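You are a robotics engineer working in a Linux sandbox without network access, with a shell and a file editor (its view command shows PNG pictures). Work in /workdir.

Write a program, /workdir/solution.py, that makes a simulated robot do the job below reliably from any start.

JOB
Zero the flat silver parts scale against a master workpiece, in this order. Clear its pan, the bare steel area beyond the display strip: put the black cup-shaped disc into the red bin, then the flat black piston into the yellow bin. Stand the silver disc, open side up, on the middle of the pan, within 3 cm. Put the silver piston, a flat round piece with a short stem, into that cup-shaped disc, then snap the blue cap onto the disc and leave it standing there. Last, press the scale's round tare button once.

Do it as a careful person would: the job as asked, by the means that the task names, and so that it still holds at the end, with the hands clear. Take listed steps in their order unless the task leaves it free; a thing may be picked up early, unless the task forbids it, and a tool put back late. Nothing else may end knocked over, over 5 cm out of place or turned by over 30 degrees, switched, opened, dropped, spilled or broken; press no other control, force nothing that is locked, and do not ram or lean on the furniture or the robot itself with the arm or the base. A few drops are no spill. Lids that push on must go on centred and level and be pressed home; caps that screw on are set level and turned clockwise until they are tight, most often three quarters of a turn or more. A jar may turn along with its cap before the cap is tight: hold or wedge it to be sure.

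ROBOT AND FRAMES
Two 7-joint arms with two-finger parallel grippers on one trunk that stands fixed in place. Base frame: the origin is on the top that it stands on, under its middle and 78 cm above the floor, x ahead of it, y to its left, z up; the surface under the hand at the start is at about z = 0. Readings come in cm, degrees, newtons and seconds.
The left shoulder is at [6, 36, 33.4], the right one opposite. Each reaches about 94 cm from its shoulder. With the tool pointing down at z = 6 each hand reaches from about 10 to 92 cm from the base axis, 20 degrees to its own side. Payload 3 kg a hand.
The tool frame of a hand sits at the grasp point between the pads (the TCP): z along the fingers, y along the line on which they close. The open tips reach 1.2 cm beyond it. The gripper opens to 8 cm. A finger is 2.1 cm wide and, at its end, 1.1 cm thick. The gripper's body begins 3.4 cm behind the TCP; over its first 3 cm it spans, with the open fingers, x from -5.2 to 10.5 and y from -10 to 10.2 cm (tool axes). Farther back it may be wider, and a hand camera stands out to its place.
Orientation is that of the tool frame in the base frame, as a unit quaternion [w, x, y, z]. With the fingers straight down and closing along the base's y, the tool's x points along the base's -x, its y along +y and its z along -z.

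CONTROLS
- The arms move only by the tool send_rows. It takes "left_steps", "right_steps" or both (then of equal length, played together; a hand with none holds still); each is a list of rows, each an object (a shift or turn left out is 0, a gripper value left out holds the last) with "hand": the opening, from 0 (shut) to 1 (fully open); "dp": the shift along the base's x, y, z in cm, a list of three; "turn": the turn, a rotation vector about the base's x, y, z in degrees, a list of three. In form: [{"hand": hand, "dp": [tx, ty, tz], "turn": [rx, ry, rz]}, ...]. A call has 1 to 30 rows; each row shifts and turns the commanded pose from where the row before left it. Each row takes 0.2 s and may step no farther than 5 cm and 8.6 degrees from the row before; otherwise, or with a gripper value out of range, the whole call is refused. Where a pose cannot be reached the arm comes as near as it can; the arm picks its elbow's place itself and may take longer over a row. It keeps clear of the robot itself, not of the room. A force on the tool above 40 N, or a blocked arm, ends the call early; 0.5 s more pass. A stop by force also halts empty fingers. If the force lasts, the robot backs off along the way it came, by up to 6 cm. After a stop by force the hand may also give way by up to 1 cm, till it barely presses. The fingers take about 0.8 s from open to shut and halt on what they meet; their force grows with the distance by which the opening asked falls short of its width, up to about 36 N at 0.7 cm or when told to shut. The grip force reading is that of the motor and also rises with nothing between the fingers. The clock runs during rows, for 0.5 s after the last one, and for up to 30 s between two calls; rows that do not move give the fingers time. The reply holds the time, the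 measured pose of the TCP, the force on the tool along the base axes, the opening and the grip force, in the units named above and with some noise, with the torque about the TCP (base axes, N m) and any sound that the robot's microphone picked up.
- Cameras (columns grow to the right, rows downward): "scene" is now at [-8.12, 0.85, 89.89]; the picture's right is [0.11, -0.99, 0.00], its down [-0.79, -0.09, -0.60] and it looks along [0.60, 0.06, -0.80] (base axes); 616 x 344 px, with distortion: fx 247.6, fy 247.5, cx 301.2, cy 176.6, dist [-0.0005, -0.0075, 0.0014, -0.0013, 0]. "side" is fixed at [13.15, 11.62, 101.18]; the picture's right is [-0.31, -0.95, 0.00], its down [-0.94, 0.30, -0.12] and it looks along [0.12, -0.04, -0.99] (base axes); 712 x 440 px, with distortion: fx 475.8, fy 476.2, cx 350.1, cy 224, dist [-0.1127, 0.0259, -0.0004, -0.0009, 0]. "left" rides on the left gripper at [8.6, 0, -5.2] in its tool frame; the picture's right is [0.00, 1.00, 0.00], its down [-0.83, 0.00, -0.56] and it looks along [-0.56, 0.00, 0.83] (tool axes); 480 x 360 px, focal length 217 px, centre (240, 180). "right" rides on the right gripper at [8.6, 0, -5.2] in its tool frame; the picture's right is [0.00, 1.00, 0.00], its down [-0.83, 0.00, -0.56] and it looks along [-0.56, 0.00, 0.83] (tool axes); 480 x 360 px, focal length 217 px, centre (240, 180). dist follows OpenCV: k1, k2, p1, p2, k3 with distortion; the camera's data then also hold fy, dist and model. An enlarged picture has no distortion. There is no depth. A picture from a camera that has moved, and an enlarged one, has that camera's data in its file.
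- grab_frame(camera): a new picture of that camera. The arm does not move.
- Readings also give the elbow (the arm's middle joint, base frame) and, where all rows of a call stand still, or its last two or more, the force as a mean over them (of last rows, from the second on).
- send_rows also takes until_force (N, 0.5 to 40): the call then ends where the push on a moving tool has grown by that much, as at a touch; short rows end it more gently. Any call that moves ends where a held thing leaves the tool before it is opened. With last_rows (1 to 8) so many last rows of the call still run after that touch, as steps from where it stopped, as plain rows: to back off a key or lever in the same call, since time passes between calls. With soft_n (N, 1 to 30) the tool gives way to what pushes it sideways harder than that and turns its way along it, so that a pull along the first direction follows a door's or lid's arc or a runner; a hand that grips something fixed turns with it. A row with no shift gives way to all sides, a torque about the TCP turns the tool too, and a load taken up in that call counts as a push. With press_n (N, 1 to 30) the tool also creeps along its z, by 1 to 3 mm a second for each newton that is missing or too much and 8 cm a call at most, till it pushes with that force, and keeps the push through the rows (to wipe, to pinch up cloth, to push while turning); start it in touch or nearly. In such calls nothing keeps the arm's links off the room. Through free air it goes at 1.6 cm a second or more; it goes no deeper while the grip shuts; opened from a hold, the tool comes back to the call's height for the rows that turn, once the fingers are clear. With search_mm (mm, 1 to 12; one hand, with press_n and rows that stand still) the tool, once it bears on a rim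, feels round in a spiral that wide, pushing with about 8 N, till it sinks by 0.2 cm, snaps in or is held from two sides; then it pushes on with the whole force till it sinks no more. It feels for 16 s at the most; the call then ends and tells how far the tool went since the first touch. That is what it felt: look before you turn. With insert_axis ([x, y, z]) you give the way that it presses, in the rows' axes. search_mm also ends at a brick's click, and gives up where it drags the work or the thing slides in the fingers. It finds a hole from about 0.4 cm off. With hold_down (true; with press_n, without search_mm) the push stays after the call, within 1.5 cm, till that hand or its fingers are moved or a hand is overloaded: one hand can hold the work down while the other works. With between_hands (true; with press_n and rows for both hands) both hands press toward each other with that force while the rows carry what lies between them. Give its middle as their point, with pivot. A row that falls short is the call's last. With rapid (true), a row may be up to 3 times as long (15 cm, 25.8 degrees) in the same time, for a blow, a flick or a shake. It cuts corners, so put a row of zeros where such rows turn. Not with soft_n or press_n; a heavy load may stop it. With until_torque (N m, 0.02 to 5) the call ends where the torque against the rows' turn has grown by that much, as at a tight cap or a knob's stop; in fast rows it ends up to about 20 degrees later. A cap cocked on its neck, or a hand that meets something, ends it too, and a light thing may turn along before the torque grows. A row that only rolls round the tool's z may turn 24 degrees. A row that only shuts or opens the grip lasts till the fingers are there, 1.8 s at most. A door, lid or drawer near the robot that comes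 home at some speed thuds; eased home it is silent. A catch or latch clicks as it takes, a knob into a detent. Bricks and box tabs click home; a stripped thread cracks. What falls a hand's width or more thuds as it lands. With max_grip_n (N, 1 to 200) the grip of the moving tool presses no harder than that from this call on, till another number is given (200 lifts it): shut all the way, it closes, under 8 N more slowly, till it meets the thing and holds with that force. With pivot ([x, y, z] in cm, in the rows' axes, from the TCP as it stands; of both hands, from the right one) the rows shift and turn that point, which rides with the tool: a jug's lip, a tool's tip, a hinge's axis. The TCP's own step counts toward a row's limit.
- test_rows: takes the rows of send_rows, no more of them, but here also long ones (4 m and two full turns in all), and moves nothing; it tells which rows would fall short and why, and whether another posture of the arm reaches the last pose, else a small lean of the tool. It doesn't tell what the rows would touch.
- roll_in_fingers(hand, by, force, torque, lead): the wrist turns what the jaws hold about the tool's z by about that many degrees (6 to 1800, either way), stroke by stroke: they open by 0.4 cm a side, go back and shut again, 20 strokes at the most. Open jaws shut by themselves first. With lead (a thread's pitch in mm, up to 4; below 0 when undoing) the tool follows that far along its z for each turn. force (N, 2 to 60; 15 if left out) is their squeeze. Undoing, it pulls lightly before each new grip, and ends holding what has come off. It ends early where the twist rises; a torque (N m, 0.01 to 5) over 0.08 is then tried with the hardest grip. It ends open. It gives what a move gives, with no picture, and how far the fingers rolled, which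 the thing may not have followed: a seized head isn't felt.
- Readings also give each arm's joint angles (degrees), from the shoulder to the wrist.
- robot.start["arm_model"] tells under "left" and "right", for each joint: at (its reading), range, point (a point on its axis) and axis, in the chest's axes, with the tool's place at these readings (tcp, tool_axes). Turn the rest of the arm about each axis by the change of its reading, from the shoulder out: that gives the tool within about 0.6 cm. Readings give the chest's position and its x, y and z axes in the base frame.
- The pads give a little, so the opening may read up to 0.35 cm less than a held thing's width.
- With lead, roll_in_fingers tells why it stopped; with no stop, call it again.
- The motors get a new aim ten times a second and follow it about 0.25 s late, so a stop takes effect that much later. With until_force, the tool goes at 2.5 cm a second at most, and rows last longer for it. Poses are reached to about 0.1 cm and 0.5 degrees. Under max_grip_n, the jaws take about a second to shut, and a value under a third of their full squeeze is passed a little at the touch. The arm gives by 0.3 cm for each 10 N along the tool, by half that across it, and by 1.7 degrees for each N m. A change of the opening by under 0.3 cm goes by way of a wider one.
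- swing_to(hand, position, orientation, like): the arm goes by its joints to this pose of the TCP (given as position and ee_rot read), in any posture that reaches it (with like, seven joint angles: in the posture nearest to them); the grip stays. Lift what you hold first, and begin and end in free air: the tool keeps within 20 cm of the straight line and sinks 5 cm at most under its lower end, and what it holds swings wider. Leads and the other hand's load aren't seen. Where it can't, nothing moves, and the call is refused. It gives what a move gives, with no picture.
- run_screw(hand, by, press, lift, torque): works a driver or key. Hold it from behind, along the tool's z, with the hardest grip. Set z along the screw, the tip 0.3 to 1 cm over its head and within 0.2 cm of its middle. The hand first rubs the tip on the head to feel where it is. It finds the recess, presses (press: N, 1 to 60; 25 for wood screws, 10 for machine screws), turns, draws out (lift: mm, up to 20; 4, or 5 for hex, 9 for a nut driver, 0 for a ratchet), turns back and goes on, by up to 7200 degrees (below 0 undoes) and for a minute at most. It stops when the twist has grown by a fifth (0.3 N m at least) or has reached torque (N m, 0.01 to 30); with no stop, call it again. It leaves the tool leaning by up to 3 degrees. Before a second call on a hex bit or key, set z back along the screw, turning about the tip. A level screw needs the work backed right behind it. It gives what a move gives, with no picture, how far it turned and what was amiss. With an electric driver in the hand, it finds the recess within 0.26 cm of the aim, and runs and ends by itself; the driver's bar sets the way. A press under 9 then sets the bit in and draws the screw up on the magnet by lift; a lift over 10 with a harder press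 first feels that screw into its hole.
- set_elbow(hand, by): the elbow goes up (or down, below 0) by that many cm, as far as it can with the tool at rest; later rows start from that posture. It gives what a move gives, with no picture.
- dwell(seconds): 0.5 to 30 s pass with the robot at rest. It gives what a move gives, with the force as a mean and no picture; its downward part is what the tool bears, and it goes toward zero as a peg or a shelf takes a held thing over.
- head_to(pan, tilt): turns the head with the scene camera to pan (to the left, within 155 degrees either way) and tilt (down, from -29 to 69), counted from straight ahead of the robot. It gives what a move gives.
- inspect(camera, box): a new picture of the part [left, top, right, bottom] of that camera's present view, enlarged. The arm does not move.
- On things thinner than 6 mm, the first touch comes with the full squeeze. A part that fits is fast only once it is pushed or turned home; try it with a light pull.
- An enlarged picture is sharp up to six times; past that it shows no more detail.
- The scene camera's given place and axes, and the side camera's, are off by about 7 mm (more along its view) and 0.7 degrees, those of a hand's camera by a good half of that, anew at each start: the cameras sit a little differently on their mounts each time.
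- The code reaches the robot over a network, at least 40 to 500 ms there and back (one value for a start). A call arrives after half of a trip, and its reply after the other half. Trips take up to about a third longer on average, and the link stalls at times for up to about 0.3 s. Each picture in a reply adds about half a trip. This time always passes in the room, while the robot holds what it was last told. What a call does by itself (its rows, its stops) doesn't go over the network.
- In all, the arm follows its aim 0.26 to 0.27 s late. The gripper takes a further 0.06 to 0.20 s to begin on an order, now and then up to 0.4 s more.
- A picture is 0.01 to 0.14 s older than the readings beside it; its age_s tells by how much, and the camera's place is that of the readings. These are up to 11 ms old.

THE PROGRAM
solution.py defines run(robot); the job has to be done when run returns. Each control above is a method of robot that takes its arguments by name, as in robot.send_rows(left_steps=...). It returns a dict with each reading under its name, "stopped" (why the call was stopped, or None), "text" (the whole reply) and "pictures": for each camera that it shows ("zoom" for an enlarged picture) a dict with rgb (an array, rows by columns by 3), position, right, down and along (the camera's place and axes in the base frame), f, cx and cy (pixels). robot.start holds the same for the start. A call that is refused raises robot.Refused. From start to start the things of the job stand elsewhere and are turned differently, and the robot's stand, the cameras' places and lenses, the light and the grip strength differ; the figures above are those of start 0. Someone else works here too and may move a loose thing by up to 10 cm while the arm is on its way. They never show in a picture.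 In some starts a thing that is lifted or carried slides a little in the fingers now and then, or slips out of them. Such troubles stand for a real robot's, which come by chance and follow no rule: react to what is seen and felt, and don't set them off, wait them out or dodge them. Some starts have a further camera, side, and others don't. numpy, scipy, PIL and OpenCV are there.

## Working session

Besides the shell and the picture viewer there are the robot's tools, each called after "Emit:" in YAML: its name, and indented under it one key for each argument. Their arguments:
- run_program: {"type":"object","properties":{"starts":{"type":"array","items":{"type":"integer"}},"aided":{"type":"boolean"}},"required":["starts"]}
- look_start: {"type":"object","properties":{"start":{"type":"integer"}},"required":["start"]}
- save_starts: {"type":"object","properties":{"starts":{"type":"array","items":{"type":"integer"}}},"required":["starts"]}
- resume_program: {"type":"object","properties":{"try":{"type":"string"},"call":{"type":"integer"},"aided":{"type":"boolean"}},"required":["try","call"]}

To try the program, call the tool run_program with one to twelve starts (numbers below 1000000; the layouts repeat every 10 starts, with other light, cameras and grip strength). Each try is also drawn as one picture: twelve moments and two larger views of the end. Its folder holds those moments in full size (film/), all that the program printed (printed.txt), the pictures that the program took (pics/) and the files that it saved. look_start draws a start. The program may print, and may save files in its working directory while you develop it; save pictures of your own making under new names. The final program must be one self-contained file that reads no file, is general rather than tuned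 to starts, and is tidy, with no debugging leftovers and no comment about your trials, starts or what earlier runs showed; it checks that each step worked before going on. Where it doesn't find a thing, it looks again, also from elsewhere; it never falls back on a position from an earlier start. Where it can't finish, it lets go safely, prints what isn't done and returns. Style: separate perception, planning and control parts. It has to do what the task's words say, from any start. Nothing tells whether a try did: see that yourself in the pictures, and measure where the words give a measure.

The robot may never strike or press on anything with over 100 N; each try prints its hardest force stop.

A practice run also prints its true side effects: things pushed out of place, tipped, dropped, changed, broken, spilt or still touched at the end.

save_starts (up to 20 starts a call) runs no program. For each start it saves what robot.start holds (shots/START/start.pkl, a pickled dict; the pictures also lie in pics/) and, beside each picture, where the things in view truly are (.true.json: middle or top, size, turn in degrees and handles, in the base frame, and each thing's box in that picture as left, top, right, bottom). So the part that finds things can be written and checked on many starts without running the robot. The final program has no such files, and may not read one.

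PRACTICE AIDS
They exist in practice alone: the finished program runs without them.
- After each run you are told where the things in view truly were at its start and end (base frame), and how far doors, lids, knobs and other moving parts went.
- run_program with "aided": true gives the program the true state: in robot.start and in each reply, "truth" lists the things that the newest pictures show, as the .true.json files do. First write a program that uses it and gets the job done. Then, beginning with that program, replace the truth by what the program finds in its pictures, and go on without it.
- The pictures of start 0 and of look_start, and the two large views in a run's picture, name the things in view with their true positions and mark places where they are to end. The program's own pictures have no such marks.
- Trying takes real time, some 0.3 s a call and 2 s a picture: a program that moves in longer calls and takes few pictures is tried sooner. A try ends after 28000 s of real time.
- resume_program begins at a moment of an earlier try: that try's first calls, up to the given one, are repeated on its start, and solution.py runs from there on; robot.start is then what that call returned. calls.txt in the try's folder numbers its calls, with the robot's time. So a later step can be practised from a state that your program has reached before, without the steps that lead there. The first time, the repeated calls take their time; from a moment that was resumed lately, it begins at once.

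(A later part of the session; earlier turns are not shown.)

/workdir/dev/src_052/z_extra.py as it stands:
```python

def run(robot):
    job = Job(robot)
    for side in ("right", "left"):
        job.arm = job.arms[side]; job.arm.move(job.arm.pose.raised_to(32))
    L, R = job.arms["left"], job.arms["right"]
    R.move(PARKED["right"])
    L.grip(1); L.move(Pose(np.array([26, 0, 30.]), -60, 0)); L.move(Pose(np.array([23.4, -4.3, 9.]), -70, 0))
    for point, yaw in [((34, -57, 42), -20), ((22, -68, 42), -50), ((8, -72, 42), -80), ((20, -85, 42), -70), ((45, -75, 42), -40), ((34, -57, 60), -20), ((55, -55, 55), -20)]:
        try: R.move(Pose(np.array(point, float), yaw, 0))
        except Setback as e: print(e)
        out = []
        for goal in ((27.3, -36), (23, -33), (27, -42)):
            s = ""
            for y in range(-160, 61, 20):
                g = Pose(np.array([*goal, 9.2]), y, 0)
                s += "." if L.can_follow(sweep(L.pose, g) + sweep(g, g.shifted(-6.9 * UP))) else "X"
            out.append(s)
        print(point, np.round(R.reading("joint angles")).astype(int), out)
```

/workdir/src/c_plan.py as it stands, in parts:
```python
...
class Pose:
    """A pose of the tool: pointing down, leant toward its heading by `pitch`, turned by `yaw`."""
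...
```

Emit:
run_program:
  starts: [100,101,102,103,104,105,106,107,108,109]
  aided: true

```text
start 100: the program ran to its end; ended at 653 s after 295 calls; force stops 0; side effects: none; picture: runs/065_start100/film.png
truly, at the start (base frame, cm): disc middle [30.8, 6.7, 2.9], turned -151.0 degrees; rejects bin middle [39.5, 31.0, 2.5], turned -84.0 degrees; piston middle [36.3, 13.3, 2.6], turned -117.0 degrees; pistons bin middle [49.5, -13.6, 2.5], turned 88.0 degrees; disc middle [25.3, 22.3, 1.3], turned 169.0 degrees; parts scale pan top [33.3, 10.2, 1.8], turned -90.0 degrees; piston middle [48.0, 10.4, 0.8], turned -123.0 degrees; parts scale tare button middle [25.3, 5.0, 1.9], slid to -0.0 (shut 0.0, open 0.2); emergency stop middle [49.0, 44.9, 8.1], slid to 0.0 (shut 0.0, open 0.8); pallet plate middle [59.5, 9.8, 13.0], turned 0.0 degrees; conveyor stop button middle [43.2, 44.9, 6.0], slid to -0.0 (shut 0.0, open 0.4); conveyor start button middle [43.2, 48.8, 6.0], slid to -0.0 (shut 0.0, open 0.4); belt speed dial middle [44.1, 53.5, 6.4], turned to 0.0 degrees (shut -45.0, open 45.0); pallet gate middle [47.1, 70.0, 13.5], slid to 0.0 (shut 0.0, open 2.4); main switch middle [49.6, 60.3, 6.4], turned to 90.0 degrees (shut 0.0, open 90.0); destination switch middle [44.3, 60.3, 6.4], turned to -45.0 degrees (shut -45.0, open 45.0)
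truly, at the end (base frame, cm): disc middle [39.4, 31.1, 1.4], turned -155.0 degrees; rejects bin middle [39.5, 31.0, 2.5], turned -84.0 degrees; piston middle [49.3, -13.4, 1.1], turned -147.0 degrees; pistons bin middle [49.5, -13.6, 2.5], turned 88.0 degrees; disc middle [33.4, 10.2, 3.1], turned -170.0 degrees; parts scale pan top [33.3, 10.2, 1.8], turned -90.0 degrees; piston middle [33.4, 10.2, 3.1], turned -105.0 degrees; parts scale tare button middle [25.3, 5.0, 1.9], slid to -0.0 (shut 0.0, open 0.2); pallet gate middle [47.1, 70.0, 13.5], slid to 0.0 (shut 0.0, open 2.4); belt speed dial middle [44.1, 53.5, 6.4], turned to 0.0 degrees (shut -45.0, open 45.0); destination switch middle [44.3, 60.3, 6.4], turned to -45.0 degrees (shut -45.0, open 45.0); conveyor start button middle [43.2, 48.8, 6.0], slid to -0.0 (shut 0.0, open 0.4); main switch middle [49.6, 60.3, 6.4], turned to 90.0 degrees (shut 0.0, open 90.0); emergency stop middle [49.0, 44.9, 8.1], slid to 0.0 (shut 0.0, open 0.8); conveyor stop button middle [43.2, 44.9, 6.0], slid to -0.0 (shut 0.0, open 0.4); disc tray middle [26.5, 60.0, 0.8], turned 0.0 degrees
truly, parts that move: parts scale tare button slides from 0 (shut) to 2 (open) mm: -0 at the start, -0 to -0 on the way, -0 at the end; emergency stop slides from 0 (shut) to 8 (open) mm: 0 at the start, 0 to 0 on the way, 0 at the end; conveyor stop button slides from 0 (shut) to 4 (open) mm: -0 at the start, -0 to -0 on the way, -0 at the end; conveyor start button slides from 0 (shut) to 4 (open) mm: -0 at the start, -0 to -0 on the way, -0 at the end; belt speed dial turns from -45 (shut) to 45 (open) degrees: 0 at the start, 0 to 0 on the way, 0 at the end; pallet gate slides from 0 (shut) to 24 (open) mm: 0 at the start, 0 to 0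 on the way, 0 at the end; main switch turns from 0 (shut) to 90 (open) degrees: 90 at the start, 90 to 90 on the way, 90 at the end; destination switch turns from -45 (shut) to 45 (open) degrees: -45 at the start, -45 to -45 on the way, -45 at the end
Setback: the black disc was not where it had been seen.
displace failed silver disc [17.1 25.8  0. ] the silver disc slipped out of the fingers
displaced silver disc [25.3 22.2] -> [17.1 25.8]
displaced silver piston [48.  10.3] -> [48.9  3.8]
displaced blue cap [42.  -1.9] -> [48.3  4.7]
Done.

start 101: the program ran to its end; ended at 618 s after 327 calls; force stops 0; side effects: none; picture: runs/065_start101/film.png
truly, at the start (base frame, cm): disc middle [26.0, -6.3, 2.9], turned 133.0 degrees; rejects bin middle [30.3, 30.7, 2.5], turned 11.0 degrees; piston middle [30.8, 4.4, 2.6], turned 67.0 degrees; pistons bin middle [35.9, -24.0, 2.5], turned -4.0 degrees; disc middle [24.5, 16.5, 1.3], turned -167.0 degrees; parts scale pan top [28.3, -0.5, 1.8], turned -90.0 degrees; piston middle [39.4, 4.1, 0.8], turned -43.0 degrees; parts scale tare button middle [20.3, -5.7, 1.9], slid to -0.0 (shut 0.0, open 0.2); disc middle [51.4, 16.1, 16.1], turned 0.0 degrees; emergency stop middle [44.0, 44.9, 8.1], slid to 0.0 (shut 0.0, open 0.8); pallet plate middle [54.5, 9.8, 13.0], turned 0.0 degrees; conveyor stop button middle [38.2, 44.9, 6.0], slid to -0.0 (shut 0.0, open 0.4); belt speed dial middle [39.1, 53.5, 6.4], turned to 0.0 degrees (shut -45.0, open 45.0); main switch middle [44.6, 60.3, 6.4], turned to 90.0 degrees (shut 0.0, open 90.0); destination switch middle [39.3, 60.3, 6.4], turned to -45.0 degrees (shut -45.0, open 45.0); cap middle [37.0, -12.5, 0.4], turned 0.0 degrees
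truly, at the end (base frame, cm): disc middle [30.0, 30.5, 1.4], turned 162.0 degrees; rejects bin middle [30.3, 30.7, 2.5], turned 11.0 degrees; piston middle [35.8, -23.5, 1.1], turned 47.0 degrees; pistons bin middle [35.9, -24.0, 2.5], turned -4.0 degrees; disc middle [28.3, -0.6, 3.1], turned -98.0 degrees; parts scale pan top [28.3, -0.5, 1.8], turned -90.0 degrees; piston middle [28.3, -0.6, 3.1], turned -34.0 degrees; parts scale tare button middle [20.3, -5.7, 1.9], slid to -0.0 (shut 0.0, open 0.2); pallet gate middle [42.1, 70.0, 13.5], slid to 0.0 (shut 0.0, open 2.4); destination switch middle [39.3, 60.3, 6.4], turned to -45.0 degrees (shut -45.0, open 45.0); belt speed dial middle [39.1, 53.5, 6.4], turned to 0.0 degrees (shut -45.0, open 45.0); main switch middle [44.6, 60.3, 6.4], turned to 90.0 degrees (shut 0.0, open 90.0); emergency stop middle [44.0, 44.9, 8.1], slid to 0.0 (shut 0.0, open 0.8); conveyor stop button middle [38.2, 44.9, 6.0], slid to -0.0 (shut 0.0, open 0.4); press lever middle [38.5, 95.5, 32.0], turned to -0.0 degrees (shut 0.0, open 90.0); disc tray middle [21.5, 60.0, 0.8], turned 0.0 degrees
truly, parts that move: parts scale tare button slides from 0 (shut) to 2 (open) mm: -0 at the start, -0 to -0 on the way, -0 at the end; emergency stop slides from 0 (shut) to 8 (open) mm: 0 at the start, 0 to 0 on the way, 0 at the end; conveyor stop button slides from 0 (shut) to 4 (open) mm: -0 at the start, -0 to -0 on the way, -0 at the end; belt speed dial turns from -45 (shut) to 45 (open) degrees: 0 at the start, 0 to 0 on the way, 0 at the end; main switch turns from 0 (shut) to 90 (open) degrees: 90 at the start, 90 to 90 on the way, 90 at the end; destination switch turns from -45 (shut) to 45 (open) degrees: -45 at the start,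 -45 to -45 on the way, -45 at the end; conveyor start button slides from 0 (shut) to 4 (open) mm: -0 at the start, -0 to -0 on the way, -0 at the end; pallet gate slides from 0 (shut) to 24 (open) mm: 0 at the start, 0 to 0 on the way, 0 at the end
Setback: the silver disc was not where it had been seen.
displaced silver disc [32.6 11.7] -> [40.8 15.1]
displaced silver piston [39.3  4.1] -> [46.6  9.4]
displace failed blue cap [44.9 -7.4  0. ] the blue cap slipped out of the fingers
displaced blue cap [ 36.9 -12.5] -> [44.9 -7.4]
Done.

start 102: the program ran to its end; ended at 507 s after 303 calls; force stops 0; side effects: none; picture: runs/065_start102/film.png
truly, at the start (base frame, cm): disc middle [26.4, -9.1, 2.9], turned 82.0 degrees; rejects bin middle [28.5, 18.9, 2.5], turned -75.0 degrees; piston middle [24.3, -2.6, 2.6], turned -93.0 degrees; pistons bin middle [39.5, -29.2, 2.5], turned 172.0 degrees; disc middle [15.5, 9.5, 1.3], turned 166.0 degrees; parts scale pan top [23.3, -4.8, 1.8], turned -90.0 degrees; piston middle [35.5, -1.4, 0.8], turned -10.0 degrees; parts scale tare button middle [15.3, -10.0, 1.9], slid to -0.0 (shut 0.0, open 0.2); disc middle [46.4, 11.1, 16.1], turned 0.0 degrees; pallet plate middle [49.5, 4.8, 13.0], turned 0.0 degrees; emergency stop middle [39.0, 39.9, 8.1], slid to 0.0 (shut 0.0, open 0.8)
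truly, at the end (base frame, cm): disc middle [28.3, 18.2, 1.4], turned 46.0 degrees; rejects bin middle [28.5, 18.9, 2.5], turned -75.0 degrees; piston middle [42.0, -29.4, 1.1], turned -103.0 degrees; pistons bin middle [39.5, -29.2, 2.5], turned 172.0 degrees; disc middle [23.3, -5.0, 3.1], turned 120.0 degrees; parts scale pan top [23.3, -4.8, 1.8], turned -90.0 degrees; piston middle [23.3, -4.9, 3.1], turned -30.0 degrees; parts scale tare button middle [15.3, -10.0, 1.9], slid to -0.0 (shut 0.0, open 0.2); pallet gate middle [37.1, 65.0, 13.5], slid to 0.0 (shut 0.0, open 2.4); destination switch middle [34.3, 55.3, 6.4], turned to -45.0 degrees (shut -45.0, open 45.0); main switch middle [39.6, 55.3, 6.4], turned to 90.0 degrees (shut 0.0, open 90.0); belt speed dial middle [34.1, 48.5, 6.4], turned to 0.0 degrees (shut -45.0, open 45.0); emergency stop middle [39.0, 39.9, 8.1], slid to 0.0 (shut 0.0, open 0.8); conveyor start button middle [33.2, 43.8, 6.0], slid to -0.0 (shut 0.0, open 0.4); conveyor stop button middle [33.2, 39.9, 6.0], slid to -0.0 (shut 0.0, open 0.4); press ram middle [30.0, 95.0, 19.5], slid to 0.0 (shut 0.0, open 6.6)
truly, parts that move: parts scale tare button slides from 0 (shut) to 2 (open) mm: -0 at the start, -0 to -0 on the way, -0 at the end; emergency stop slides from 0 (shut) to 8 (open) mm: 0 at the start, 0 to 0 on the way, 0 at the end; pallet gate slides from 0 (shut) to 24 (open) mm: 0 at the start, 0 to 0 on the way, 0 at the end; destination switch turns from -45 (shut) to 45 (open) degrees: -45 at the start, -45 to -45 on the way, -45 at the end; main switch turns from 0 (shut) to 90 (open) degrees: 90 at the start, 90 to 90 on the way, 90 at the end; belt speed dial turns from -45 (shut) to 45 (open) degrees: 0 at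 the start, 0 to 0 on the way, 0 at the end; conveyor start button slides from 0 (shut) to 4 (open) mm: -0 at the start, -0 to -0 on the way, -0 at the end; conveyor stop button slides from 0 (shut) to 4 (open) mm: -0 at the start, -0 to -0 on the way, -0 at the end
displaced silver disc [15.6  9.5] -> [9.1 5.3]
displaced silver piston [35.5 -1.4] -> [40.4 -4.8]
displaced blue cap [ 32.1 -16.8] -> [ 39.9 -10.8]
Done.

start 103: the program ran to its end; ended at 540 s after 303 calls; force stops 0; side effects: none; picture: runs/065_start103/film.png
truly, at the start (base frame, cm): disc middle [25.1, 2.6, 2.9], turned -81.0 degrees; rejects bin middle [26.4, 27.0, 2.5], turned -171.0 degrees; piston middle [23.5, 10.1, 2.6], turned 99.0 degrees; pistons bin middle [40.6, -28.5, 2.5], turned 78.0 degrees; disc middle [17.5, 17.0, 1.3], turned 0.0 degrees; parts scale pan top [20.8, 6.1, 1.8], turned -90.0 degrees; piston middle [36.9, 4.2, 0.8], turned -70.0 degrees; parts scale tare button middle [12.8, 0.9, 1.9], slid to -0.0 (shut 0.0, open 0.2); emergency stop middle [39.0, 44.9, 8.1], slid to 0.0 (shut 0.0, open 0.8); disc middle [46.4, 16.1, 16.1], turned 0.0 degrees; conveyor stop button middle [33.2, 44.9, 6.0], slid to -0.0 (shut 0.0, open 0.4); conveyor start button middle [33.2, 48.8, 6.0], slid to -0.0 (shut 0.0, open 0.4); belt speed dial middle [34.1, 53.5, 6.4], turned to 0.0 degrees (shut -45.0, open 45.0); main switch middle [39.6, 60.3, 6.4], turned to 90.0 degrees (shut 0.0, open 90.0); pallet plate middle [49.5, 9.8, 13.0], turned 0.0 degrees; destination switch middle [34.3, 60.3, 6.4], turned to -45.0 degrees (shut -45.0, open 45.0)
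truly, at the end (base frame, cm): disc middle [26.6, 26.4, 1.4], turned -57.0 degrees; rejects bin middle [26.4, 27.0, 2.5], turned -171.0 degrees; piston middle [40.6, -29.2, 1.1], turned 26.0 degrees; pistons bin middle [40.6, -28.5, 2.5], turned 78.0 degrees; disc middle [20.4, 6.0, 3.1], turned 5.0 degrees; parts scale pan top [20.8, 6.1, 1.8], turned -90.0 degrees; piston middle [20.4, 6.0, 3.1], turned -117.0 degrees; parts scale tare button middle [12.8, 0.9, 1.9], slid to -0.0 (shut 0.0, open 0.2); pallet gate middle [37.1, 70.0, 13.5], slid to 0.0 (shut 0.0, open 2.4); destination switch middle [34.3, 60.3, 6.4], turned to -45.0 degrees (shut -45.0, open 45.0); belt speed dial middle [34.1, 53.5, 6.4], turned to 0.0 degrees (shut -45.0, open 45.0); main switch middle [39.6, 60.3, 6.4], turned to 90.0 degrees (shut 0.0, open 90.0); emergency stop middle [39.0, 44.9, 8.1], slid to 0.0 (shut 0.0, open 0.8); conveyor start button middle [33.2, 48.8, 6.0], slid to -0.0 (shut 0.0, open 0.4); conveyor stop button middle [33.2, 44.9, 6.0], slid to -0.0 (shut 0.0, open 0.4); press lever middle [33.5, 95.5, 32.0], turned to -0.0 degrees (shut 0.0, open 90.0)
truly, parts that move: parts scale tare button slides from 0 (shut) to 2 (open) mm: -0 at the start, -0 to -0 on the way, -0 at the end; emergency stop slides from 0 (shut) to 8 (open) mm: 0 at the start, 0 to 0 on the way, 0 at the end; conveyor stop button slides from 0 (shut) to 4 (open) mm: -0 at the start, -0 to -0 on the way, -0 at the end; conveyor start button slides from 0 (shut) to 4 (open) mm: -0 at the start, -0 to -0 on the way, -0 at the end; belt speed dial turns from -45 (shut) to 45 (open) degrees: 0 at the start, 0 to 0 on the way, 0 at the end; main switch turns from 0 (shut) to 90 (open) degrees: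 90 at the start, 90 to 90 on the way, 90 at the end; destination switch turns from -45 (shut) to 45 (open) degrees: -45 at the start, -45 to -45 on the way, -45 at the end; pallet gate slides from 0 (shut) to 24 (open) mm: 0 at the start, 0 to 0 on the way, 0 at the end
Setback: the black piston was no longer under the fingers.
displaced silver disc [17.6 17. ] -> [ 8.7 20.5]
displaced silver piston [37.   4.2] -> [40.1 12.9]
displaced blue cap [29.6 -6. ] -> [37.  -0.2]
Done.

start 104: the program ran to its end; ended at 621 s after 368 calls; force stops 0; side effects: none; picture: runs/065_start104/film.png
truly, at the start (base frame, cm): disc middle [21.8, 0.5, 2.9], turned -160.0 degrees; rejects bin middle [32.3, 23.0, 2.5], turned -165.0 degrees; piston middle [18.1, 7.2, 2.6], turned 32.0 degrees; pistons bin middle [38.4, -29.0, 2.5], turned -23.0 degrees; disc middle [16.5, 18.2, 1.3], turned -55.0 degrees; parts scale pan top [23.3, 5.5, 1.8], turned -90.0 degrees; piston middle [35.9, 7.1, 0.8], turned -166.0 degrees; parts scale tare button middle [15.3, 0.3, 1.9], slid to -0.0 (shut 0.0, open 0.2); pallet plate middle [49.5, 4.8, 13.0], turned 0.0 degrees; emergency stop middle [39.0, 39.9, 8.1], slid to 0.0 (shut 0.0, open 0.8); disc middle [46.4, 11.1, 16.1], turned 0.0 degrees; main switch middle [39.6, 55.3, 6.4], turned to 90.0 degrees (shut 0.0, open 90.0); belt speed dial middle [34.1, 48.5, 6.4], turned to 0.0 degrees (shut -45.0, open 45.0); conveyor start button middle [33.2, 43.8, 6.0], slid to -0.0 (shut 0.0, open 0.4); conveyor stop button middle [33.2, 39.9, 6.0], slid to -0.0 (shut 0.0, open 0.4); destination switch middle [34.3, 55.3, 6.4], turned to -45.0 degrees (shut -45.0, open 45.0)
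truly, at the end (base frame, cm): disc middle [31.0, 20.6, 1.4], turned -143.0 degrees; rejects bin middle [32.3, 23.0, 2.5], turned -165.0 degrees; piston middle [37.3, -28.6, 1.1], turned 0.0 degrees; pistons bin middle [38.4, -29.0, 2.5], turned -23.0 degrees; disc middle [23.5, 5.6, 3.1], turned -60.0 degrees; parts scale pan top [23.3, 5.5, 1.8], turned -90.0 degrees; piston middle [23.5, 5.6, 3.1], turned 179.0 degrees; parts scale tare button middle [15.3, 0.3, 1.9], slid to -0.0 (shut 0.0, open 0.2); pallet gate middle [37.1, 65.0, 13.5], slid to 0.0 (shut 0.0, open 2.4); press lever middle [33.5, 90.5, 32.0], turned to -0.0 degrees (shut 0.0, open 90.0); destination switch middle [34.3, 55.3, 6.4], turned to -45.0 degrees (shut -45.0, open 45.0); main switch middle [39.6, 55.3, 6.4], turned to 90.0 degrees (shut 0.0, open 90.0); belt speed dial middle [34.1, 48.5, 6.4], turned to 0.0 degrees (shut -45.0, open 45.0); emergency stop middle [39.0, 39.9, 8.1], slid to 0.0 (shut 0.0, open 0.8); conveyor start button middle [33.2, 43.8, 6.0], slid to -0.0 (shut 0.0, open 0.4); conveyor stop button middle [33.2, 39.9, 6.0], slid to -0.0 (shut 0.0, open 0.4)
truly, parts that move: parts scale tare button slides from 0 (shut) to 2 (open) mm: -0 at the start, -0 to -0 on the way, -0 at the end; emergency stop slides from 0 (shut) to 8 (open) mm: 0 at the start, 0 to 0 on the way, 0 at the end; main switch turns from 0 (shut) to 90 (open) degrees: 90 at the start, 90 to 90 on the way, 90 at the end; belt speed dial turns from -45 (shut) to 45 (open) degrees: 0 at the start, 0 to 0 on the way, 0 at the end; conveyor start button slides from 0 (shut) to 4 (open) mm: -0 at the start, -0 to -0 on the way, -0 at the end; conveyor stop button slides from 0 (shut) to 4 (open)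 mm: -0 at the start, -0 to -0 on the way, -0 at the end; destination switch turns from -45 (shut) to 45 (open) degrees: -45 at the start, -45 to -45 on the way, -45 at the end; pallet gate slides from 0 (shut) to 24 (open) mm: 0 at the start, 0 to 0 on the way, 0 at the end
Setback: the black disc slipped out of the fingers.
displace failed silver disc [16.9 25.3  0. ] there is no room to put the silver disc down
displaced silver disc [16.5 18.3] -> [14.5 18.3]
displaced silver piston [35.9  7.2] -> [38.8  2. ]
displace failed blue cap [41.5 -7.2  0. ] there is no room to put the blue cap down
displaced blue cap [32.  -6.5] -> [32.  -8.5]
Done.

start 105: the program ran to its end; ended at 600 s after 372 calls; force stops 0; side effects: none; picture: runs/065_start105/film.png
truly, at the start (base frame, cm): disc middle [31.8, -8.2, 2.9], turned 38.0 degrees; rejects bin middle [29.0, 24.2, 2.5], turned -152.0 degrees; piston middle [26.2, 0.4, 2.6], turned -75.0 degrees; pistons bin middle [37.3, -34.8, 2.5], turned -7.0 degrees; disc middle [13.9, 10.1, 1.3], turned 53.0 degrees; parts scale pan top [28.3, -2.8, 1.8], turned -90.0 degrees; piston middle [39.3, 8.5, 0.8], turned 19.0 degrees; parts scale tare button middle [20.3, -8.0, 1.9], slid to -0.0 (shut 0.0, open 0.2); disc middle [51.4, 11.1, 16.1], turned 0.0 degrees; pallet plate middle [54.5, 4.8, 13.0], turned 0.0 degrees; cap middle [37.0, -14.9, 0.4], turned 0.0 degrees; emergency stop middle [44.0, 39.9, 8.1], slid to 0.0 (shut 0.0, open 0.8); conveyor stop button middle [38.2, 39.9, 6.0], slid to -0.0 (shut 0.0, open 0.4); parts scale middle [26.5, -2.8, 0.9], turned -90.0 degrees; conveyor start button middle [38.2, 43.8, 6.0], slid to -0.0 (shut 0.0, open 0.4); belt speed dial middle [39.1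, 48.5, 6.4], turned to 0.0 degrees (shut -45.0, open 45.0)
truly, at the end (base frame, cm): disc middle [29.3, 23.7, 1.4], turned 88.0 degrees; rejects bin middle [29.0, 24.2, 2.5], turned -152.0 degrees; piston middle [37.7, -34.9, 1.1], turned -85.0 degrees; pistons bin middle [37.3, -34.8, 2.5], turned -7.0 degrees; disc middle [28.1, -3.0, 3.1], turned -30.0 degrees; parts scale pan top [28.3, -2.8, 1.8], turned -90.0 degrees; piston middle [28.0, -3.0, 3.1], turned 0.0 degrees; parts scale tare button middle [20.3, -8.0, 1.9], slid to -0.0 (shut 0.0, open 0.2); pallet gate middle [42.1, 65.0, 13.5], slid to 0.0 (shut 0.0, open 2.4); destination switch middle [39.3, 55.3, 6.4], turned to -45.0 degrees (shut -45.0, open 45.0); belt speed dial middle [39.1, 48.5, 6.4], turned to 0.0 degrees (shut -45.0, open 45.0); main switch middle [44.6, 55.3, 6.4], turned to 90.0 degrees (shut 0.0, open 90.0); conveyor start button middle [38.2, 43.8, 6.0], slid to -0.0 (shut 0.0, open 0.4); emergency stop middle [44.0, 39.9, 8.1], slid to 0.0 (shut 0.0, open 0.8); conveyor stop button middle [38.2, 39.9, 6.0], slid to -0.0 (shut 0.0, open 0.4); disc tray middle [21.5, 55.0, 0.8], turned 0.0 degrees
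truly, parts that move: parts scale tare button slides from 0 (shut) to 2 (open) mm: -0 at the start, -0 to -0 on the way, -0 at the end; emergency stop slides from 0 (shut) to 8 (open) mm: 0 at the start, 0 to 0 on the way, 0 at the end; conveyor stop button slides from 0 (shut) to 4 (open) mm: -0 at the start, -0 to -0 on the way, -0 at the end; conveyor start button slides from 0 (shut) to 4 (open) mm: -0 at the start, -0 to -0 on the way, -0 at the end; belt speed dial turns from -45 (shut) to 45 (open) degrees: 0 at the start, 0 to 0 on the way, 0 at the end; pallet gate slides from 0 (shut) to 24 (open) mm: 0 at the start, 0 to 0 on the way, 0 at the end; destination switch turns from -45 (shut) to 45 (open) degrees: -45 at the start, -45 to -45 on the way, -45 at the end; main switch turns from 0 (shut) to 90 (open) degrees: 90 at the start, 90 to 90 on the way, 90 at the end
displaced silver disc [14.  10.2] -> [9.  4.9]
displaced silver piston [39.4  8.6] -> [47.6  6.5]
displaced blue cap [ 37.1 -14.8] -> [42.2 -9.6]
Done.

start 106: the program ran to its end; ended at 580 s after 301 calls; force stops 0; side effects: none; picture: runs/065_start106/film.png
truly, at the start (base frame, cm): disc middle [26.9, 1.2, 2.9], turned -35.0 degrees; rejects bin middle [38.2, 29.2, 2.5], turned -23.0 degrees; piston middle [35.4, 6.0, 2.6], turned 106.0 degrees; pistons bin middle [41.5, -18.4, 2.5], turned 107.0 degrees; disc middle [19.7, 17.7, 1.3], turned -88.0 degrees; parts scale pan top [31.8, 6.1, 1.8], turned -90.0 degrees; piston middle [40.5, 10.0, 0.8], turned 0.0 degrees; parts scale tare button middle [23.8, 0.9, 1.9], slid to -0.0 (shut 0.0, open 0.2); emergency stop middle [39.0, 44.9, 8.1], slid to 0.0 (shut 0.0, open 0.8); disc middle [46.4, 16.1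, 16.1], turned 0.0 degrees; conveyor stop button middle [33.2, 44.9, 6.0], slid to -0.0 (shut 0.0, open 0.4); conveyor start button middle [33.2, 48.8, 6.0], slid to -0.0 (shut 0.0, open 0.4); pallet plate middle [49.5, 9.8, 13.0], turned 0.0 degrees; belt speed dial middle [34.1, 53.5, 6.4], turned to 0.0 degrees (shut -45.0, open 45.0); main switch middle [39.6, 60.3, 6.4], turned to 90.0 degrees (shut 0.0, open 90.0); destination switch middle [34.3, 60.3, 6.4], turned to -45.0 degrees (shut -45.0, open 45.0)
truly, at the end (base frame, cm): disc middle [37.7, 28.9, 1.4], turned -115.0 degrees; rejects bin middle [38.2, 29.2, 2.5], turned -23.0 degrees; piston middle [41.9, -17.5, 1.1], turned 110.0 degrees; pistons bin middle [41.5, -18.4, 2.5], turned 107.0 degrees; disc middle [31.9, 6.8, 3.1], turned -82.0 degrees; parts scale pan top [31.8, 6.1, 1.8], turned -90.0 degrees; piston middle [31.9, 6.8, 3.1], turned 12.0 degrees; parts scale tare button middle [23.7, 0.9, 1.9], slid to -0.0 (shut 0.0, open 0.2); pallet gate middle [37.1, 70.0, 13.5], slid to 0.0 (shut 0.0, open 2.4); destination switch middle [34.3, 60.3, 6.4], turned to -45.0 degrees (shut -45.0, open 45.0); belt speed dial middle [34.1, 53.5, 6.4], turned to 0.0 degrees (shut -45.0, open 45.0); main switch middle [39.6, 60.3, 6.4], turned to 90.0 degrees (shut 0.0, open 90.0); emergency stop middle [39.0, 44.9, 8.1], slid to 0.0 (shut 0.0, open 0.8); conveyor start button middle [33.2, 48.8, 6.0], slid to -0.0 (shut 0.0, open 0.4); conveyor stop button middle [33.2, 44.9, 6.0], slid to -0.0 (shut 0.0, open 0.4)
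truly, parts that move: parts scale tare button slides from 0 (shut) to 2 (open) mm: -0 at the start, -0 to -0 on the way, -0 at the end; emergency stop slides from 0 (shut) to 8 (open) mm: 0 at the start, 0 to 0 on the way, 0 at the end; conveyor stop button slides from 0 (shut) to 4 (open) mm: -0 at the start, -0 to -0 on the way, -0 at the end; conveyor start button slides from 0 (shut) to 4 (open) mm: -0 at the start, -0 to -0 on the way, -0 at the end; belt speed dial turns from -45 (shut) to 45 (open) degrees: 0 at the start, 0 to 0 on the way, 0 at the end; main switch turns from 0 (shut) to 90 (open) degrees: 90 at the start, 90 to 90 on the way, 90 at the end; destination switch turns from -45 (shut) to 45 (open) degrees: -45 at the start, -45 to -45 on the way, -45 at the end; pallet gate slides from 0 (shut) to 24 (open) mm: 0 at the start, 0 to 0 on the way, 0 at the end
displaced silver disc [19.6 17.7] -> [15.1 24.1]
displaced silver piston [40.4 10. ] -> [40.6  0.6]
displaced blue cap [40.4 -6. ] -> [48.  -4.5]
Done.

start 107: the program ran to its end; ended at 617 s after 314 calls; force stops 0; side effects: none; picture: runs/065_start107/film.png
truly, at the start (base frame, cm): disc middle [40.8, 1.3, 2.9], turned -11.0 degrees; rejects bin middle [38.3, 28.0, 2.5], turned 21.0 degrees; piston middle [37.0, 6.8, 2.6], turned -168.0 degrees; pistons bin middle [47.9, -24.4, 2.5], turned 166.0 degrees; disc middle [34.9, 14.4, 1.3], turned 76.0 degrees; parts scale pan top [36.7, 1.1, 1.8], turned -90.0 degrees; piston middle [47.3, 9.6, 0.8], turned 2.0 degrees; parts scale tare button middle [28.7, -4.1, 1.9], slid to -0.0 (shut 0.0, open 0.2); disc middle [56.4, 11.1, 16.1], turned 0.0 degrees; pallet plate middle [59.5, 4.8, 13.0], turned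 0.0 degrees; emergency stop middle [49.0, 39.9, 8.1], slid to 0.0 (shut 0.0, open 0.8); conveyor stop button middle [43.2, 39.9, 6.0], slid to -0.0 (shut 0.0, open 0.4); conveyor start button middle [43.2, 43.8, 6.0], slid to -0.0 (shut 0.0, open 0.4); belt speed dial middle [44.1, 48.5, 6.4], turned to 0.0 degrees (shut -45.0, open 45.0); main switch middle [49.6, 55.3, 6.4], turned to 90.0 degrees (shut 0.0, open 90.0); destination switch middle [44.3, 55.3, 6.4], turned to -45.0 degrees (shut -45.0, open 45.0)
truly, at the end (base frame, cm): disc middle [38.1, 27.8, 1.4], turned 10.0 degrees; rejects bin middle [38.2, 28.0, 2.5], turned 21.0 degrees; piston middle [47.6, -24.2, 1.1], turned -169.0 degrees; pistons bin middle [47.9, -24.4, 2.5], turned 166.0 degrees; disc middle [37.1, 1.6, 3.1], turned 120.0 degrees; parts scale pan top [36.7, 1.1, 1.8], turned -90.0 degrees; piston middle [37.0, 1.6, 3.1], turned -19.0 degrees; parts scale tare button middle [28.7, -4.1, 1.9], slid to -0.0 (shut 0.0, open 0.2); pallet gate middle [47.1, 65.0, 13.5], slid to 0.0 (shut 0.0, open 2.4); destination switch middle [44.3, 55.3, 6.4], turned to -45.0 degrees (shut -45.0, open 45.0); belt speed dial middle [44.1, 48.5, 6.4], turned to 0.0 degrees (shut -45.0, open 45.0); main switch middle [49.6, 55.3, 6.4], turned to 90.0 degrees (shut 0.0, open 90.0); conveyor start button middle [43.2, 43.8, 6.0], slid to -0.0 (shut 0.0, open 0.4); emergency stop middle [49.0, 39.9, 8.1], slid to 0.0 (shut 0.0, open 0.8); conveyor stop button middle [43.2, 39.9, 6.0], slid to -0.0 (shut 0.0, open 0.4); disc tray middle [26.5, 55.0, 0.8], turned 0.0 degrees
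truly, parts that move: parts scale tare button slides from 0 (shut) to 2 (open) mm: -0 at the start, -0 to -0 on the way, -0 at the end; emergency stop slides from 0 (shut) to 8 (open) mm: 0 at the start, 0 to 0 on the way, 0 at the end; conveyor stop button slides from 0 (shut) to 4 (open) mm: -0 at the start, -0 to -0 on the way, -0 at the end; conveyor start button slides from 0 (shut) to 4 (open) mm: -0 at the start, -0 to -0 on the way, -0 at the end; belt speed dial turns from -45 (shut) to 45 (open) degrees: 0 at the start, 0 to 0 on the way, 0 at the end; main switch turns from 0 (shut) to 90 (open) degrees: 90 at the start, 90 to 90 on the way, 90 at the end; destination switch turns from -45 (shut) to 45 (open) degrees: -45 at the start, -45 to -45 on the way, -45 at the end; pallet gate slides from 0 (shut) to 24 (open) mm: 0 at the start, 0 to 0 on the way, 0 at the end
displaced silver disc [34.9 14.5] -> [40.9 21. ]
displaced silver piston [47.3  9.7] -> [50.1  1.9]
displace failed blue cap [53.2 -8.1  0. ] the blue cap met something on its way down
displaced blue cap [ 45.4 -10.9] -> [ 47.1 -10.1]
Done.

start 108: the program ran to its end; ended at 724 s after 361 calls; force stops 0; side effects: none; picture: runs/065_start108/film.png
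truly, at the start (base frame, cm): disc middle [22.1, -13.1, 2.9], turned 97.0 degrees; rejects bin middle [23.7, 18.7, 2.5], turned -157.0 degrees; piston middle [23.3, -4.4, 2.6], turned 0.0 degrees; pistons bin middle [27.2, -35.9, 2.5], turned -140.0 degrees; disc middle [14.9, 6.4, 1.3], turned 97.0 degrees; parts scale pan top [23.3, -7.9, 1.8], turned -90.0 degrees; piston middle [39.8, 0.6, 0.8], turned 28.0 degrees; parts scale tare button middle [15.3, -13.1, 1.9], slid to -0.0 (shut 0.0, open 0.2); disc middle [46.4, 11.1, 16.1], turned 0.0 degrees; pallet plate middle [49.5, 4.8, 13.0], turned 0.0 degrees; emergency stop middle [39.0, 39.9, 8.1], slid to 0.0 (shut 0.0, open 0.8); cap middle [32.0, -20.0, 0.4], turned 0.0 degrees; conveyor stop button middle [33.2, 39.9, 6.0], slid to -0.0 (shut 0.0, open 0.4)
truly, at the end (base frame, cm): disc middle [24.0, 18.0, 1.4], turned 137.0 degrees; rejects bin middle [23.7, 18.7, 2.5], turned -157.0 degrees; piston middle [29.1, -33.7, 1.1], turned 21.0 degrees; pistons bin middle [27.2, -35.9, 2.5], turned -140.0 degrees; disc middle [23.0, -8.0, 3.1], turned 90.0 degrees; parts scale pan top [23.3, -7.9, 1.8], turned -90.0 degrees; piston middle [23.0, -8.0, 3.1], turned -150.0 degrees; parts scale tare button middle [15.3, -13.1, 1.9], slid to -0.0 (shut 0.0, open 0.2); pallet gate middle [37.1, 65.0, 13.5], slid to 0.0 (shut 0.0, open 2.4); destination switch middle [34.3, 55.3, 6.4], turned to -45.0 degrees (shut -45.0, open 45.0); main switch middle [39.6, 55.3, 6.4], turned to 90.0 degrees (shut 0.0, open 90.0); belt speed dial middle [34.1, 48.5, 6.4], turned to 0.0 degrees (shut -45.0, open 45.0); emergency stop middle [39.0, 39.9, 8.1], slid to 0.0 (shut 0.0, open 0.8); conveyor start button middle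 [33.2, 43.8, 6.0], slid to -0.0 (shut 0.0, open 0.4); conveyor stop button middle [33.2, 39.9, 6.0], slid to -0.0 (shut 0.0, open 0.4); disc tray middle [16.5, 55.0, 0.8], turned 0.0 degrees
truly, parts that move: parts scale tare button slides from 0 (shut) to 2 (open) mm: -0 at the start, -0 to -0 on the way, -0 at the end; emergency stop slides from 0 (shut) to 8 (open) mm: 0 at the start, 0 to 0 on the way, 0 at the end; conveyor stop button slides from 0 (shut) to 4 (open) mm: -0 at the start, -0 to -0 on the way, -0 at the end; pallet gate slides from 0 (shut) to 24 (open) mm: 0 at the start, 0 to 0 on the way, 0 at the end; destination switch turns from -45 (shut) to 45 (open) degrees: -45 at the start, -45 to -45 on the way, -45 at the end; main switch turns from 0 (shut) to 90 (open) degrees: 90 at the start, 90 to 90 on the way, 90 at the end; belt speed dial turns from -45 (shut) to 45 (open) degrees: 0 at the start, 0 to 0 on the way, 0 at the end; conveyor start button slides from 0 (shut) to 4 (open) mm: -0 at the start, -0 to -0 on the way, -0 at the end
displaced silver disc [14.8  6.5] -> [5.4 6.3]
displaced silver piston [39.8  0.6] -> [41.1  5.7]
displace failed blue cap [ 24.9 -27.   -0. ] there is no room to put the blue cap down
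displaced blue cap [ 31.9 -19.9] -> [ 31.8 -19.8]
Done.

start 109: the program ran to its end; ended at 557 s after 315 calls; force stops 0; side effects: none; picture: runs/065_start109/film.png
truly, at the start (base frame, cm): disc middle [30.7, -10.6, 2.9], turned 72.0 degrees; rejects bin middle [32.4, 23.5, 2.5], turned 101.0 degrees; piston middle [29.7, -3.0, 2.6], turned 47.0 degrees; pistons bin middle [37.8, -38.9, 2.5], turned -180.0 degrees; disc middle [29.2, 9.7, 1.3], turned -141.0 degrees; parts scale pan top [28.3, -7.9, 1.8], turned -90.0 degrees; piston middle [44.6, 0.3, 0.8], turned -21.0 degrees; parts scale tare button middle [20.3, -13.1, 1.9], slid to -0.0 (shut 0.0, open 0.2); disc middle [51.4, 6.1, 16.1], turned 0.0 degrees; pallet plate middle [54.5, -0.2, 13.0], turned 0.0 degrees; cap middle [37.0, -19.9, 0.4], turned 0.0 degrees; emergency stop middle [44.0, 34.9, 8.1], slid to 0.0 (shut 0.0, open 0.8); conveyor stop button middle [38.2, 34.9, 6.0], slid to -0.0 (shut 0.0, open 0.4); parts scale middle [26.5, -7.9, 0.9], turned -90.0 degrees; conveyor start button middle [38.2, 38.8, 6.0], slid to -0.0 (shut 0.0, open 0.4)
truly, at the end (base frame, cm): disc middle [32.1, 23.5, 1.4], turned 45.0 degrees; rejects bin middle [32.4, 23.5, 2.5], turned 101.0 degrees; piston middle [39.8, -38.7, 1.1], turned -4.0 degrees; pistons bin middle [37.8, -38.9, 2.5], turned -180.0 degrees; disc middle [28.2, -7.5, 3.1], turned 48.0 degrees; parts scale pan top [28.3, -7.9, 1.8], turned -90.0 degrees; piston middle [28.2, -7.5, 3.1], turned -42.0 degrees; parts scale tare button middle [20.3, -13.1, 1.9], slid to -0.0 (shut 0.0, open 0.2); pallet gate middle [42.1, 60.0, 13.5], slid to 0.0 (shut 0.0, open 2.4); press lever middle [38.5, 85.5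, 32.0], turned to -0.0 degrees (shut 0.0, open 90.0); destination switch middle [39.3, 50.3, 6.4], turned to -45.0 degrees (shut -45.0, open 45.0); main switch middle [44.6, 50.3, 6.4], turned to 90.0 degrees (shut 0.0, open 90.0); belt speed dial middle [39.1, 43.5, 6.4], turned to 0.0 degrees (shut -45.0, open 45.0); press ram middle [35.0, 90.0, 19.5], slid to 0.0 (shut 0.0, open 6.6); conveyor start button middle [38.2, 38.8, 6.0], slid to -0.0 (shut 0.0, open 0.4); emergency stop middle [44.0, 34.9, 8.1], slid to 0.0 (shut 0.0, open 0.8)
truly, parts that move: parts scale tare button slides from 0 (shut) to 2 (open) mm: -0 at the start, -0 to -0 on the way, -0 at the end; emergency stop slides from 0 (shut) to 8 (open) mm: 0 at the start, 0 to 0 on the way, 0 at the end; conveyor stop button slides from 0 (shut) to 4 (open) mm: -0 at the start, -0 to -0 on the way, -0 at the end; conveyor start button slides from 0 (shut) to 4 (open) mm: -0 at the start, -0 to -0 on the way, -0 at the end; pallet gate slides from 0 (shut) to 24 (open) mm: 0 at the start, 0 to 0 on the way, 0 at the end; press lever turns from 0 (shut) to 90 (open) degrees: -0 at the start, -0 to -0 on the way, -0 at the end; destination switch turns from -45 (shut) to 45 (open) degrees: -45 at the start, -45 to -45 on the way, -45 at the end; main switch turns from 0 (shut) to 90 (open) degrees: 90 at the start, 90 to 90 on the way, 90 at the end
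displaced silver disc [29.3  9.8] -> [26.2 15. ]
displaced silver piston [44.7  0.4] -> [47.6  6. ]
displaced blue cap [ 37.1 -19.9] -> [ 46.  -15.6]
Done.
```

```bash
cd /workdir && for s in 100 101 102 103 104 105 106 107 108 109; do echo "== $s TEST:$(grep -c '^TEST' runs/065_start$s/log.txt)"; grep -E "^(SETBACK|no way|UNWIND|poked|DISPLACE|TEXT|gone|any way)" runs/065_start$s/log.txt | sed -e 's/Pose(point=array//g; s/\([0-9]\.[0-9]\)[0-9]*/\1/g' | cut -c1-170; done
```

```text
== 100 TEST:0
SETBACK the black disc was not where it had been seen [30.3  6.7 24.0] 66.5 
TEXT stopped in row 15 (right hand): the held thing left the tool; the commanded pose is now the measured one [] [17.1  25.7  4.  ] 0.0
DISPLACE FAILED silver disc the silver disc slipped out of the fingers
DISPLACED silver disc [25.3 22.2  0. ] [17.1 25.8  0. ]
TEXT None ["right hand out of reach, approached as far as the arm can: row 1 (row 1: the arm would meet the robot's body; short by 0.4 cm and 0.0 degrees)"] [18.8 24.5  2
DISPLACED silver piston [48.  10.3  0. ] [48.8  3.7  0. ]
DISPLACED blue cap [42.  -1.9  0. ] [48.2  4.8  0. ]
== 101 TEST:0
SETBACK the silver disc was not where it had been seen [24.3 16.4 23.8] 53.0 
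DISPLACED silver disc [32.6 11.7  0. ] [40.8 15.   0. ]
DISPLACED silver piston [39.3  4.1  0. ] [46.5  9.4  0. ]
TEXT stopped in row 12 (right hand): the held thing left the tool; the commanded pose is now the measured one [] [44.7 -7.3  3.8] 0.1
DISPLACE FAILED blue cap the blue cap slipped out of the fingers
DISPLACED blue cap [ 36.9 -12.5   0. ] [44.9 -7.4  0. ]
== 102 TEST:0
DISPLACED silver disc [15.6  9.5  0. ] [9.2 5.2 0. ]
DISPLACED silver piston [35.5 -1.4  0. ] [40.4 -4.8  0. ]
DISPLACED blue cap [ 32.1 -16.8   0. ] [ 39.9 -10.8   0. ]
== 103 TEST:4
SETBACK the black piston was no longer under the fingers [23.9 11.2 10.8] 115.1 
DISPLACED silver disc [17.6 17.   0. ] [ 8.8 20.5  0. ]
DISPLACED silver piston [37.   4.2  0. ] [40.  12.9  0. ]
DISPLACED blue cap [29.6 -6.   0. ] [37.  -0.1  0. ]
== 104 TEST:62
TEXT stopped in row 28 (right hand): the held thing left the tool; the commanded pose is now the measured one ['heard: thud'] [32.2 23.2 11.1] 0.9
SETBACK the black disc slipped out of the fingers [32.2 23.2 11.1] 99.6 
no way ([16.5, 18.2,  1.9]), yaw=(70.2), pitch=(4.7)) ([16.9, 25.3,  3.8]), yaw=(140.0), pitch=(4.7))
DISPLACE FAILED silver disc there is no room to put the silver disc down
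DISPLACED silver disc [16.5 18.3  0. ] [16.9 25.3  0. ]
no way ([16.1, 17.1,  8.8]), yaw=(69.5), pitch=(9.7)) ([16.5 , 18.3, 24.        ]), yaw=0, pitch=-15)
DISPLACED silver piston [35.9  7.2  0. ] [38.7  1.9  0. ]
DISPLACE FAILED blue cap there is no room to put the blue cap down
DISPLACED blue cap [32.  -6.5  0. ] [41.5 -7.2  0. ]
== 105 TEST:52
no way ([13.9, 10.2,  2.1]), yaw=(80.0), pitch=(-19.9)) ([8.9, 4.9, 4.0]), yaw=(90.0), pitch=(-19.9))
DISPLACED silver disc [14.  10.2  0. ] [9. 5. 0.]
no way ([14.0, 10.2 , 23.9]), yaw=(-0.2), pitch=(-14.9)) ([9.0, 7.3, 8.7]), yaw=(90.0), pitch=(-20.0))
DISPLACED silver piston [39.4  8.6  0. ] [47.5  6.5  0. ]
DISPLACED blue cap [ 37.1 -14.8   0. ] [42.2 -9.6  0. ]
== 106 TEST:5
DISPLACED silver disc [19.6 17.7  0. ] [15.2 24.1  0. ]
DISPLACED silver piston [40.4 10.   0. ] [40.6  0.6  0. ]
DISPLACED blue cap [40.4 -6.   0. ] [47.9 -4.6  0. ]
gone ['red bin']
== 107 TEST:0
DISPLACED silver disc [34.9 14.5  0. ] [40.7 20.9  0. ]
DISPLACED silver piston [47.3  9.7  0. ] [50.   2.1  0. ]
DISPLACE FAILED blue cap the blue cap met something on its way down
DISPLACED blue cap [ 45.4 -10.9   0. ] [53.2 -8.1  0. ]
== 108 TEST:38
DISPLACED silver disc [14.8  6.5  0. ] [5.4 6.3 0. ]
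DISPLACED silver piston [39.8  0.6  0. ] [41.1  5.7  0. ]
no way ([ 31.7, -19.9,   1.4]), yaw=(-109.9), pitch=(-10.1)) ([ 24.8 , -26.9,   3.3]), yaw=(-240.0), pitch=(-10.1))
DISPLACE FAILED blue cap there is no room to put the blue cap down
DISPLACED blue cap [ 31.9 -19.9  -0. ] [ 24.9 -27.   -0. ]
== 109 TEST:0
DISPLACED silver disc [29.3  9.8  0. ] [26.2 14.9  0. ]
DISPLACED silver piston [44.7  0.4  0. ] [47.6  6.   0. ]
DISPLACED blue cap [ 37.1 -19.9   0. ] [ 46.  -15.6   0. ]
```

```bash
cd /workdir && cp src/z_extra.py dev/extra_displace.py && python build.py && cat > dev/near.sh <<'EOF'
#!/bin/bash
for d in runs/$1_*; do echo "== $d TEST:$(grep -c '^TEST' $d/log.txt) $(grep '^tare' $d/log.txt | grep -o 'heard: [a-z]*' | tr '\n' ' ')"; grep -E "^(SETBACK|no way|UNWIND|poked|DISPLACE|TEXT|gone|any way|Traceback)" $d/log.txt | sed -e 's/Pose(point=array//g; s/\([0-9]\.[0-9]\)[0-9]*/\1/g' | cut -c1-${2:-190}; done
EOF
chmod +x dev/near.sh
```

```text
(no output)
```

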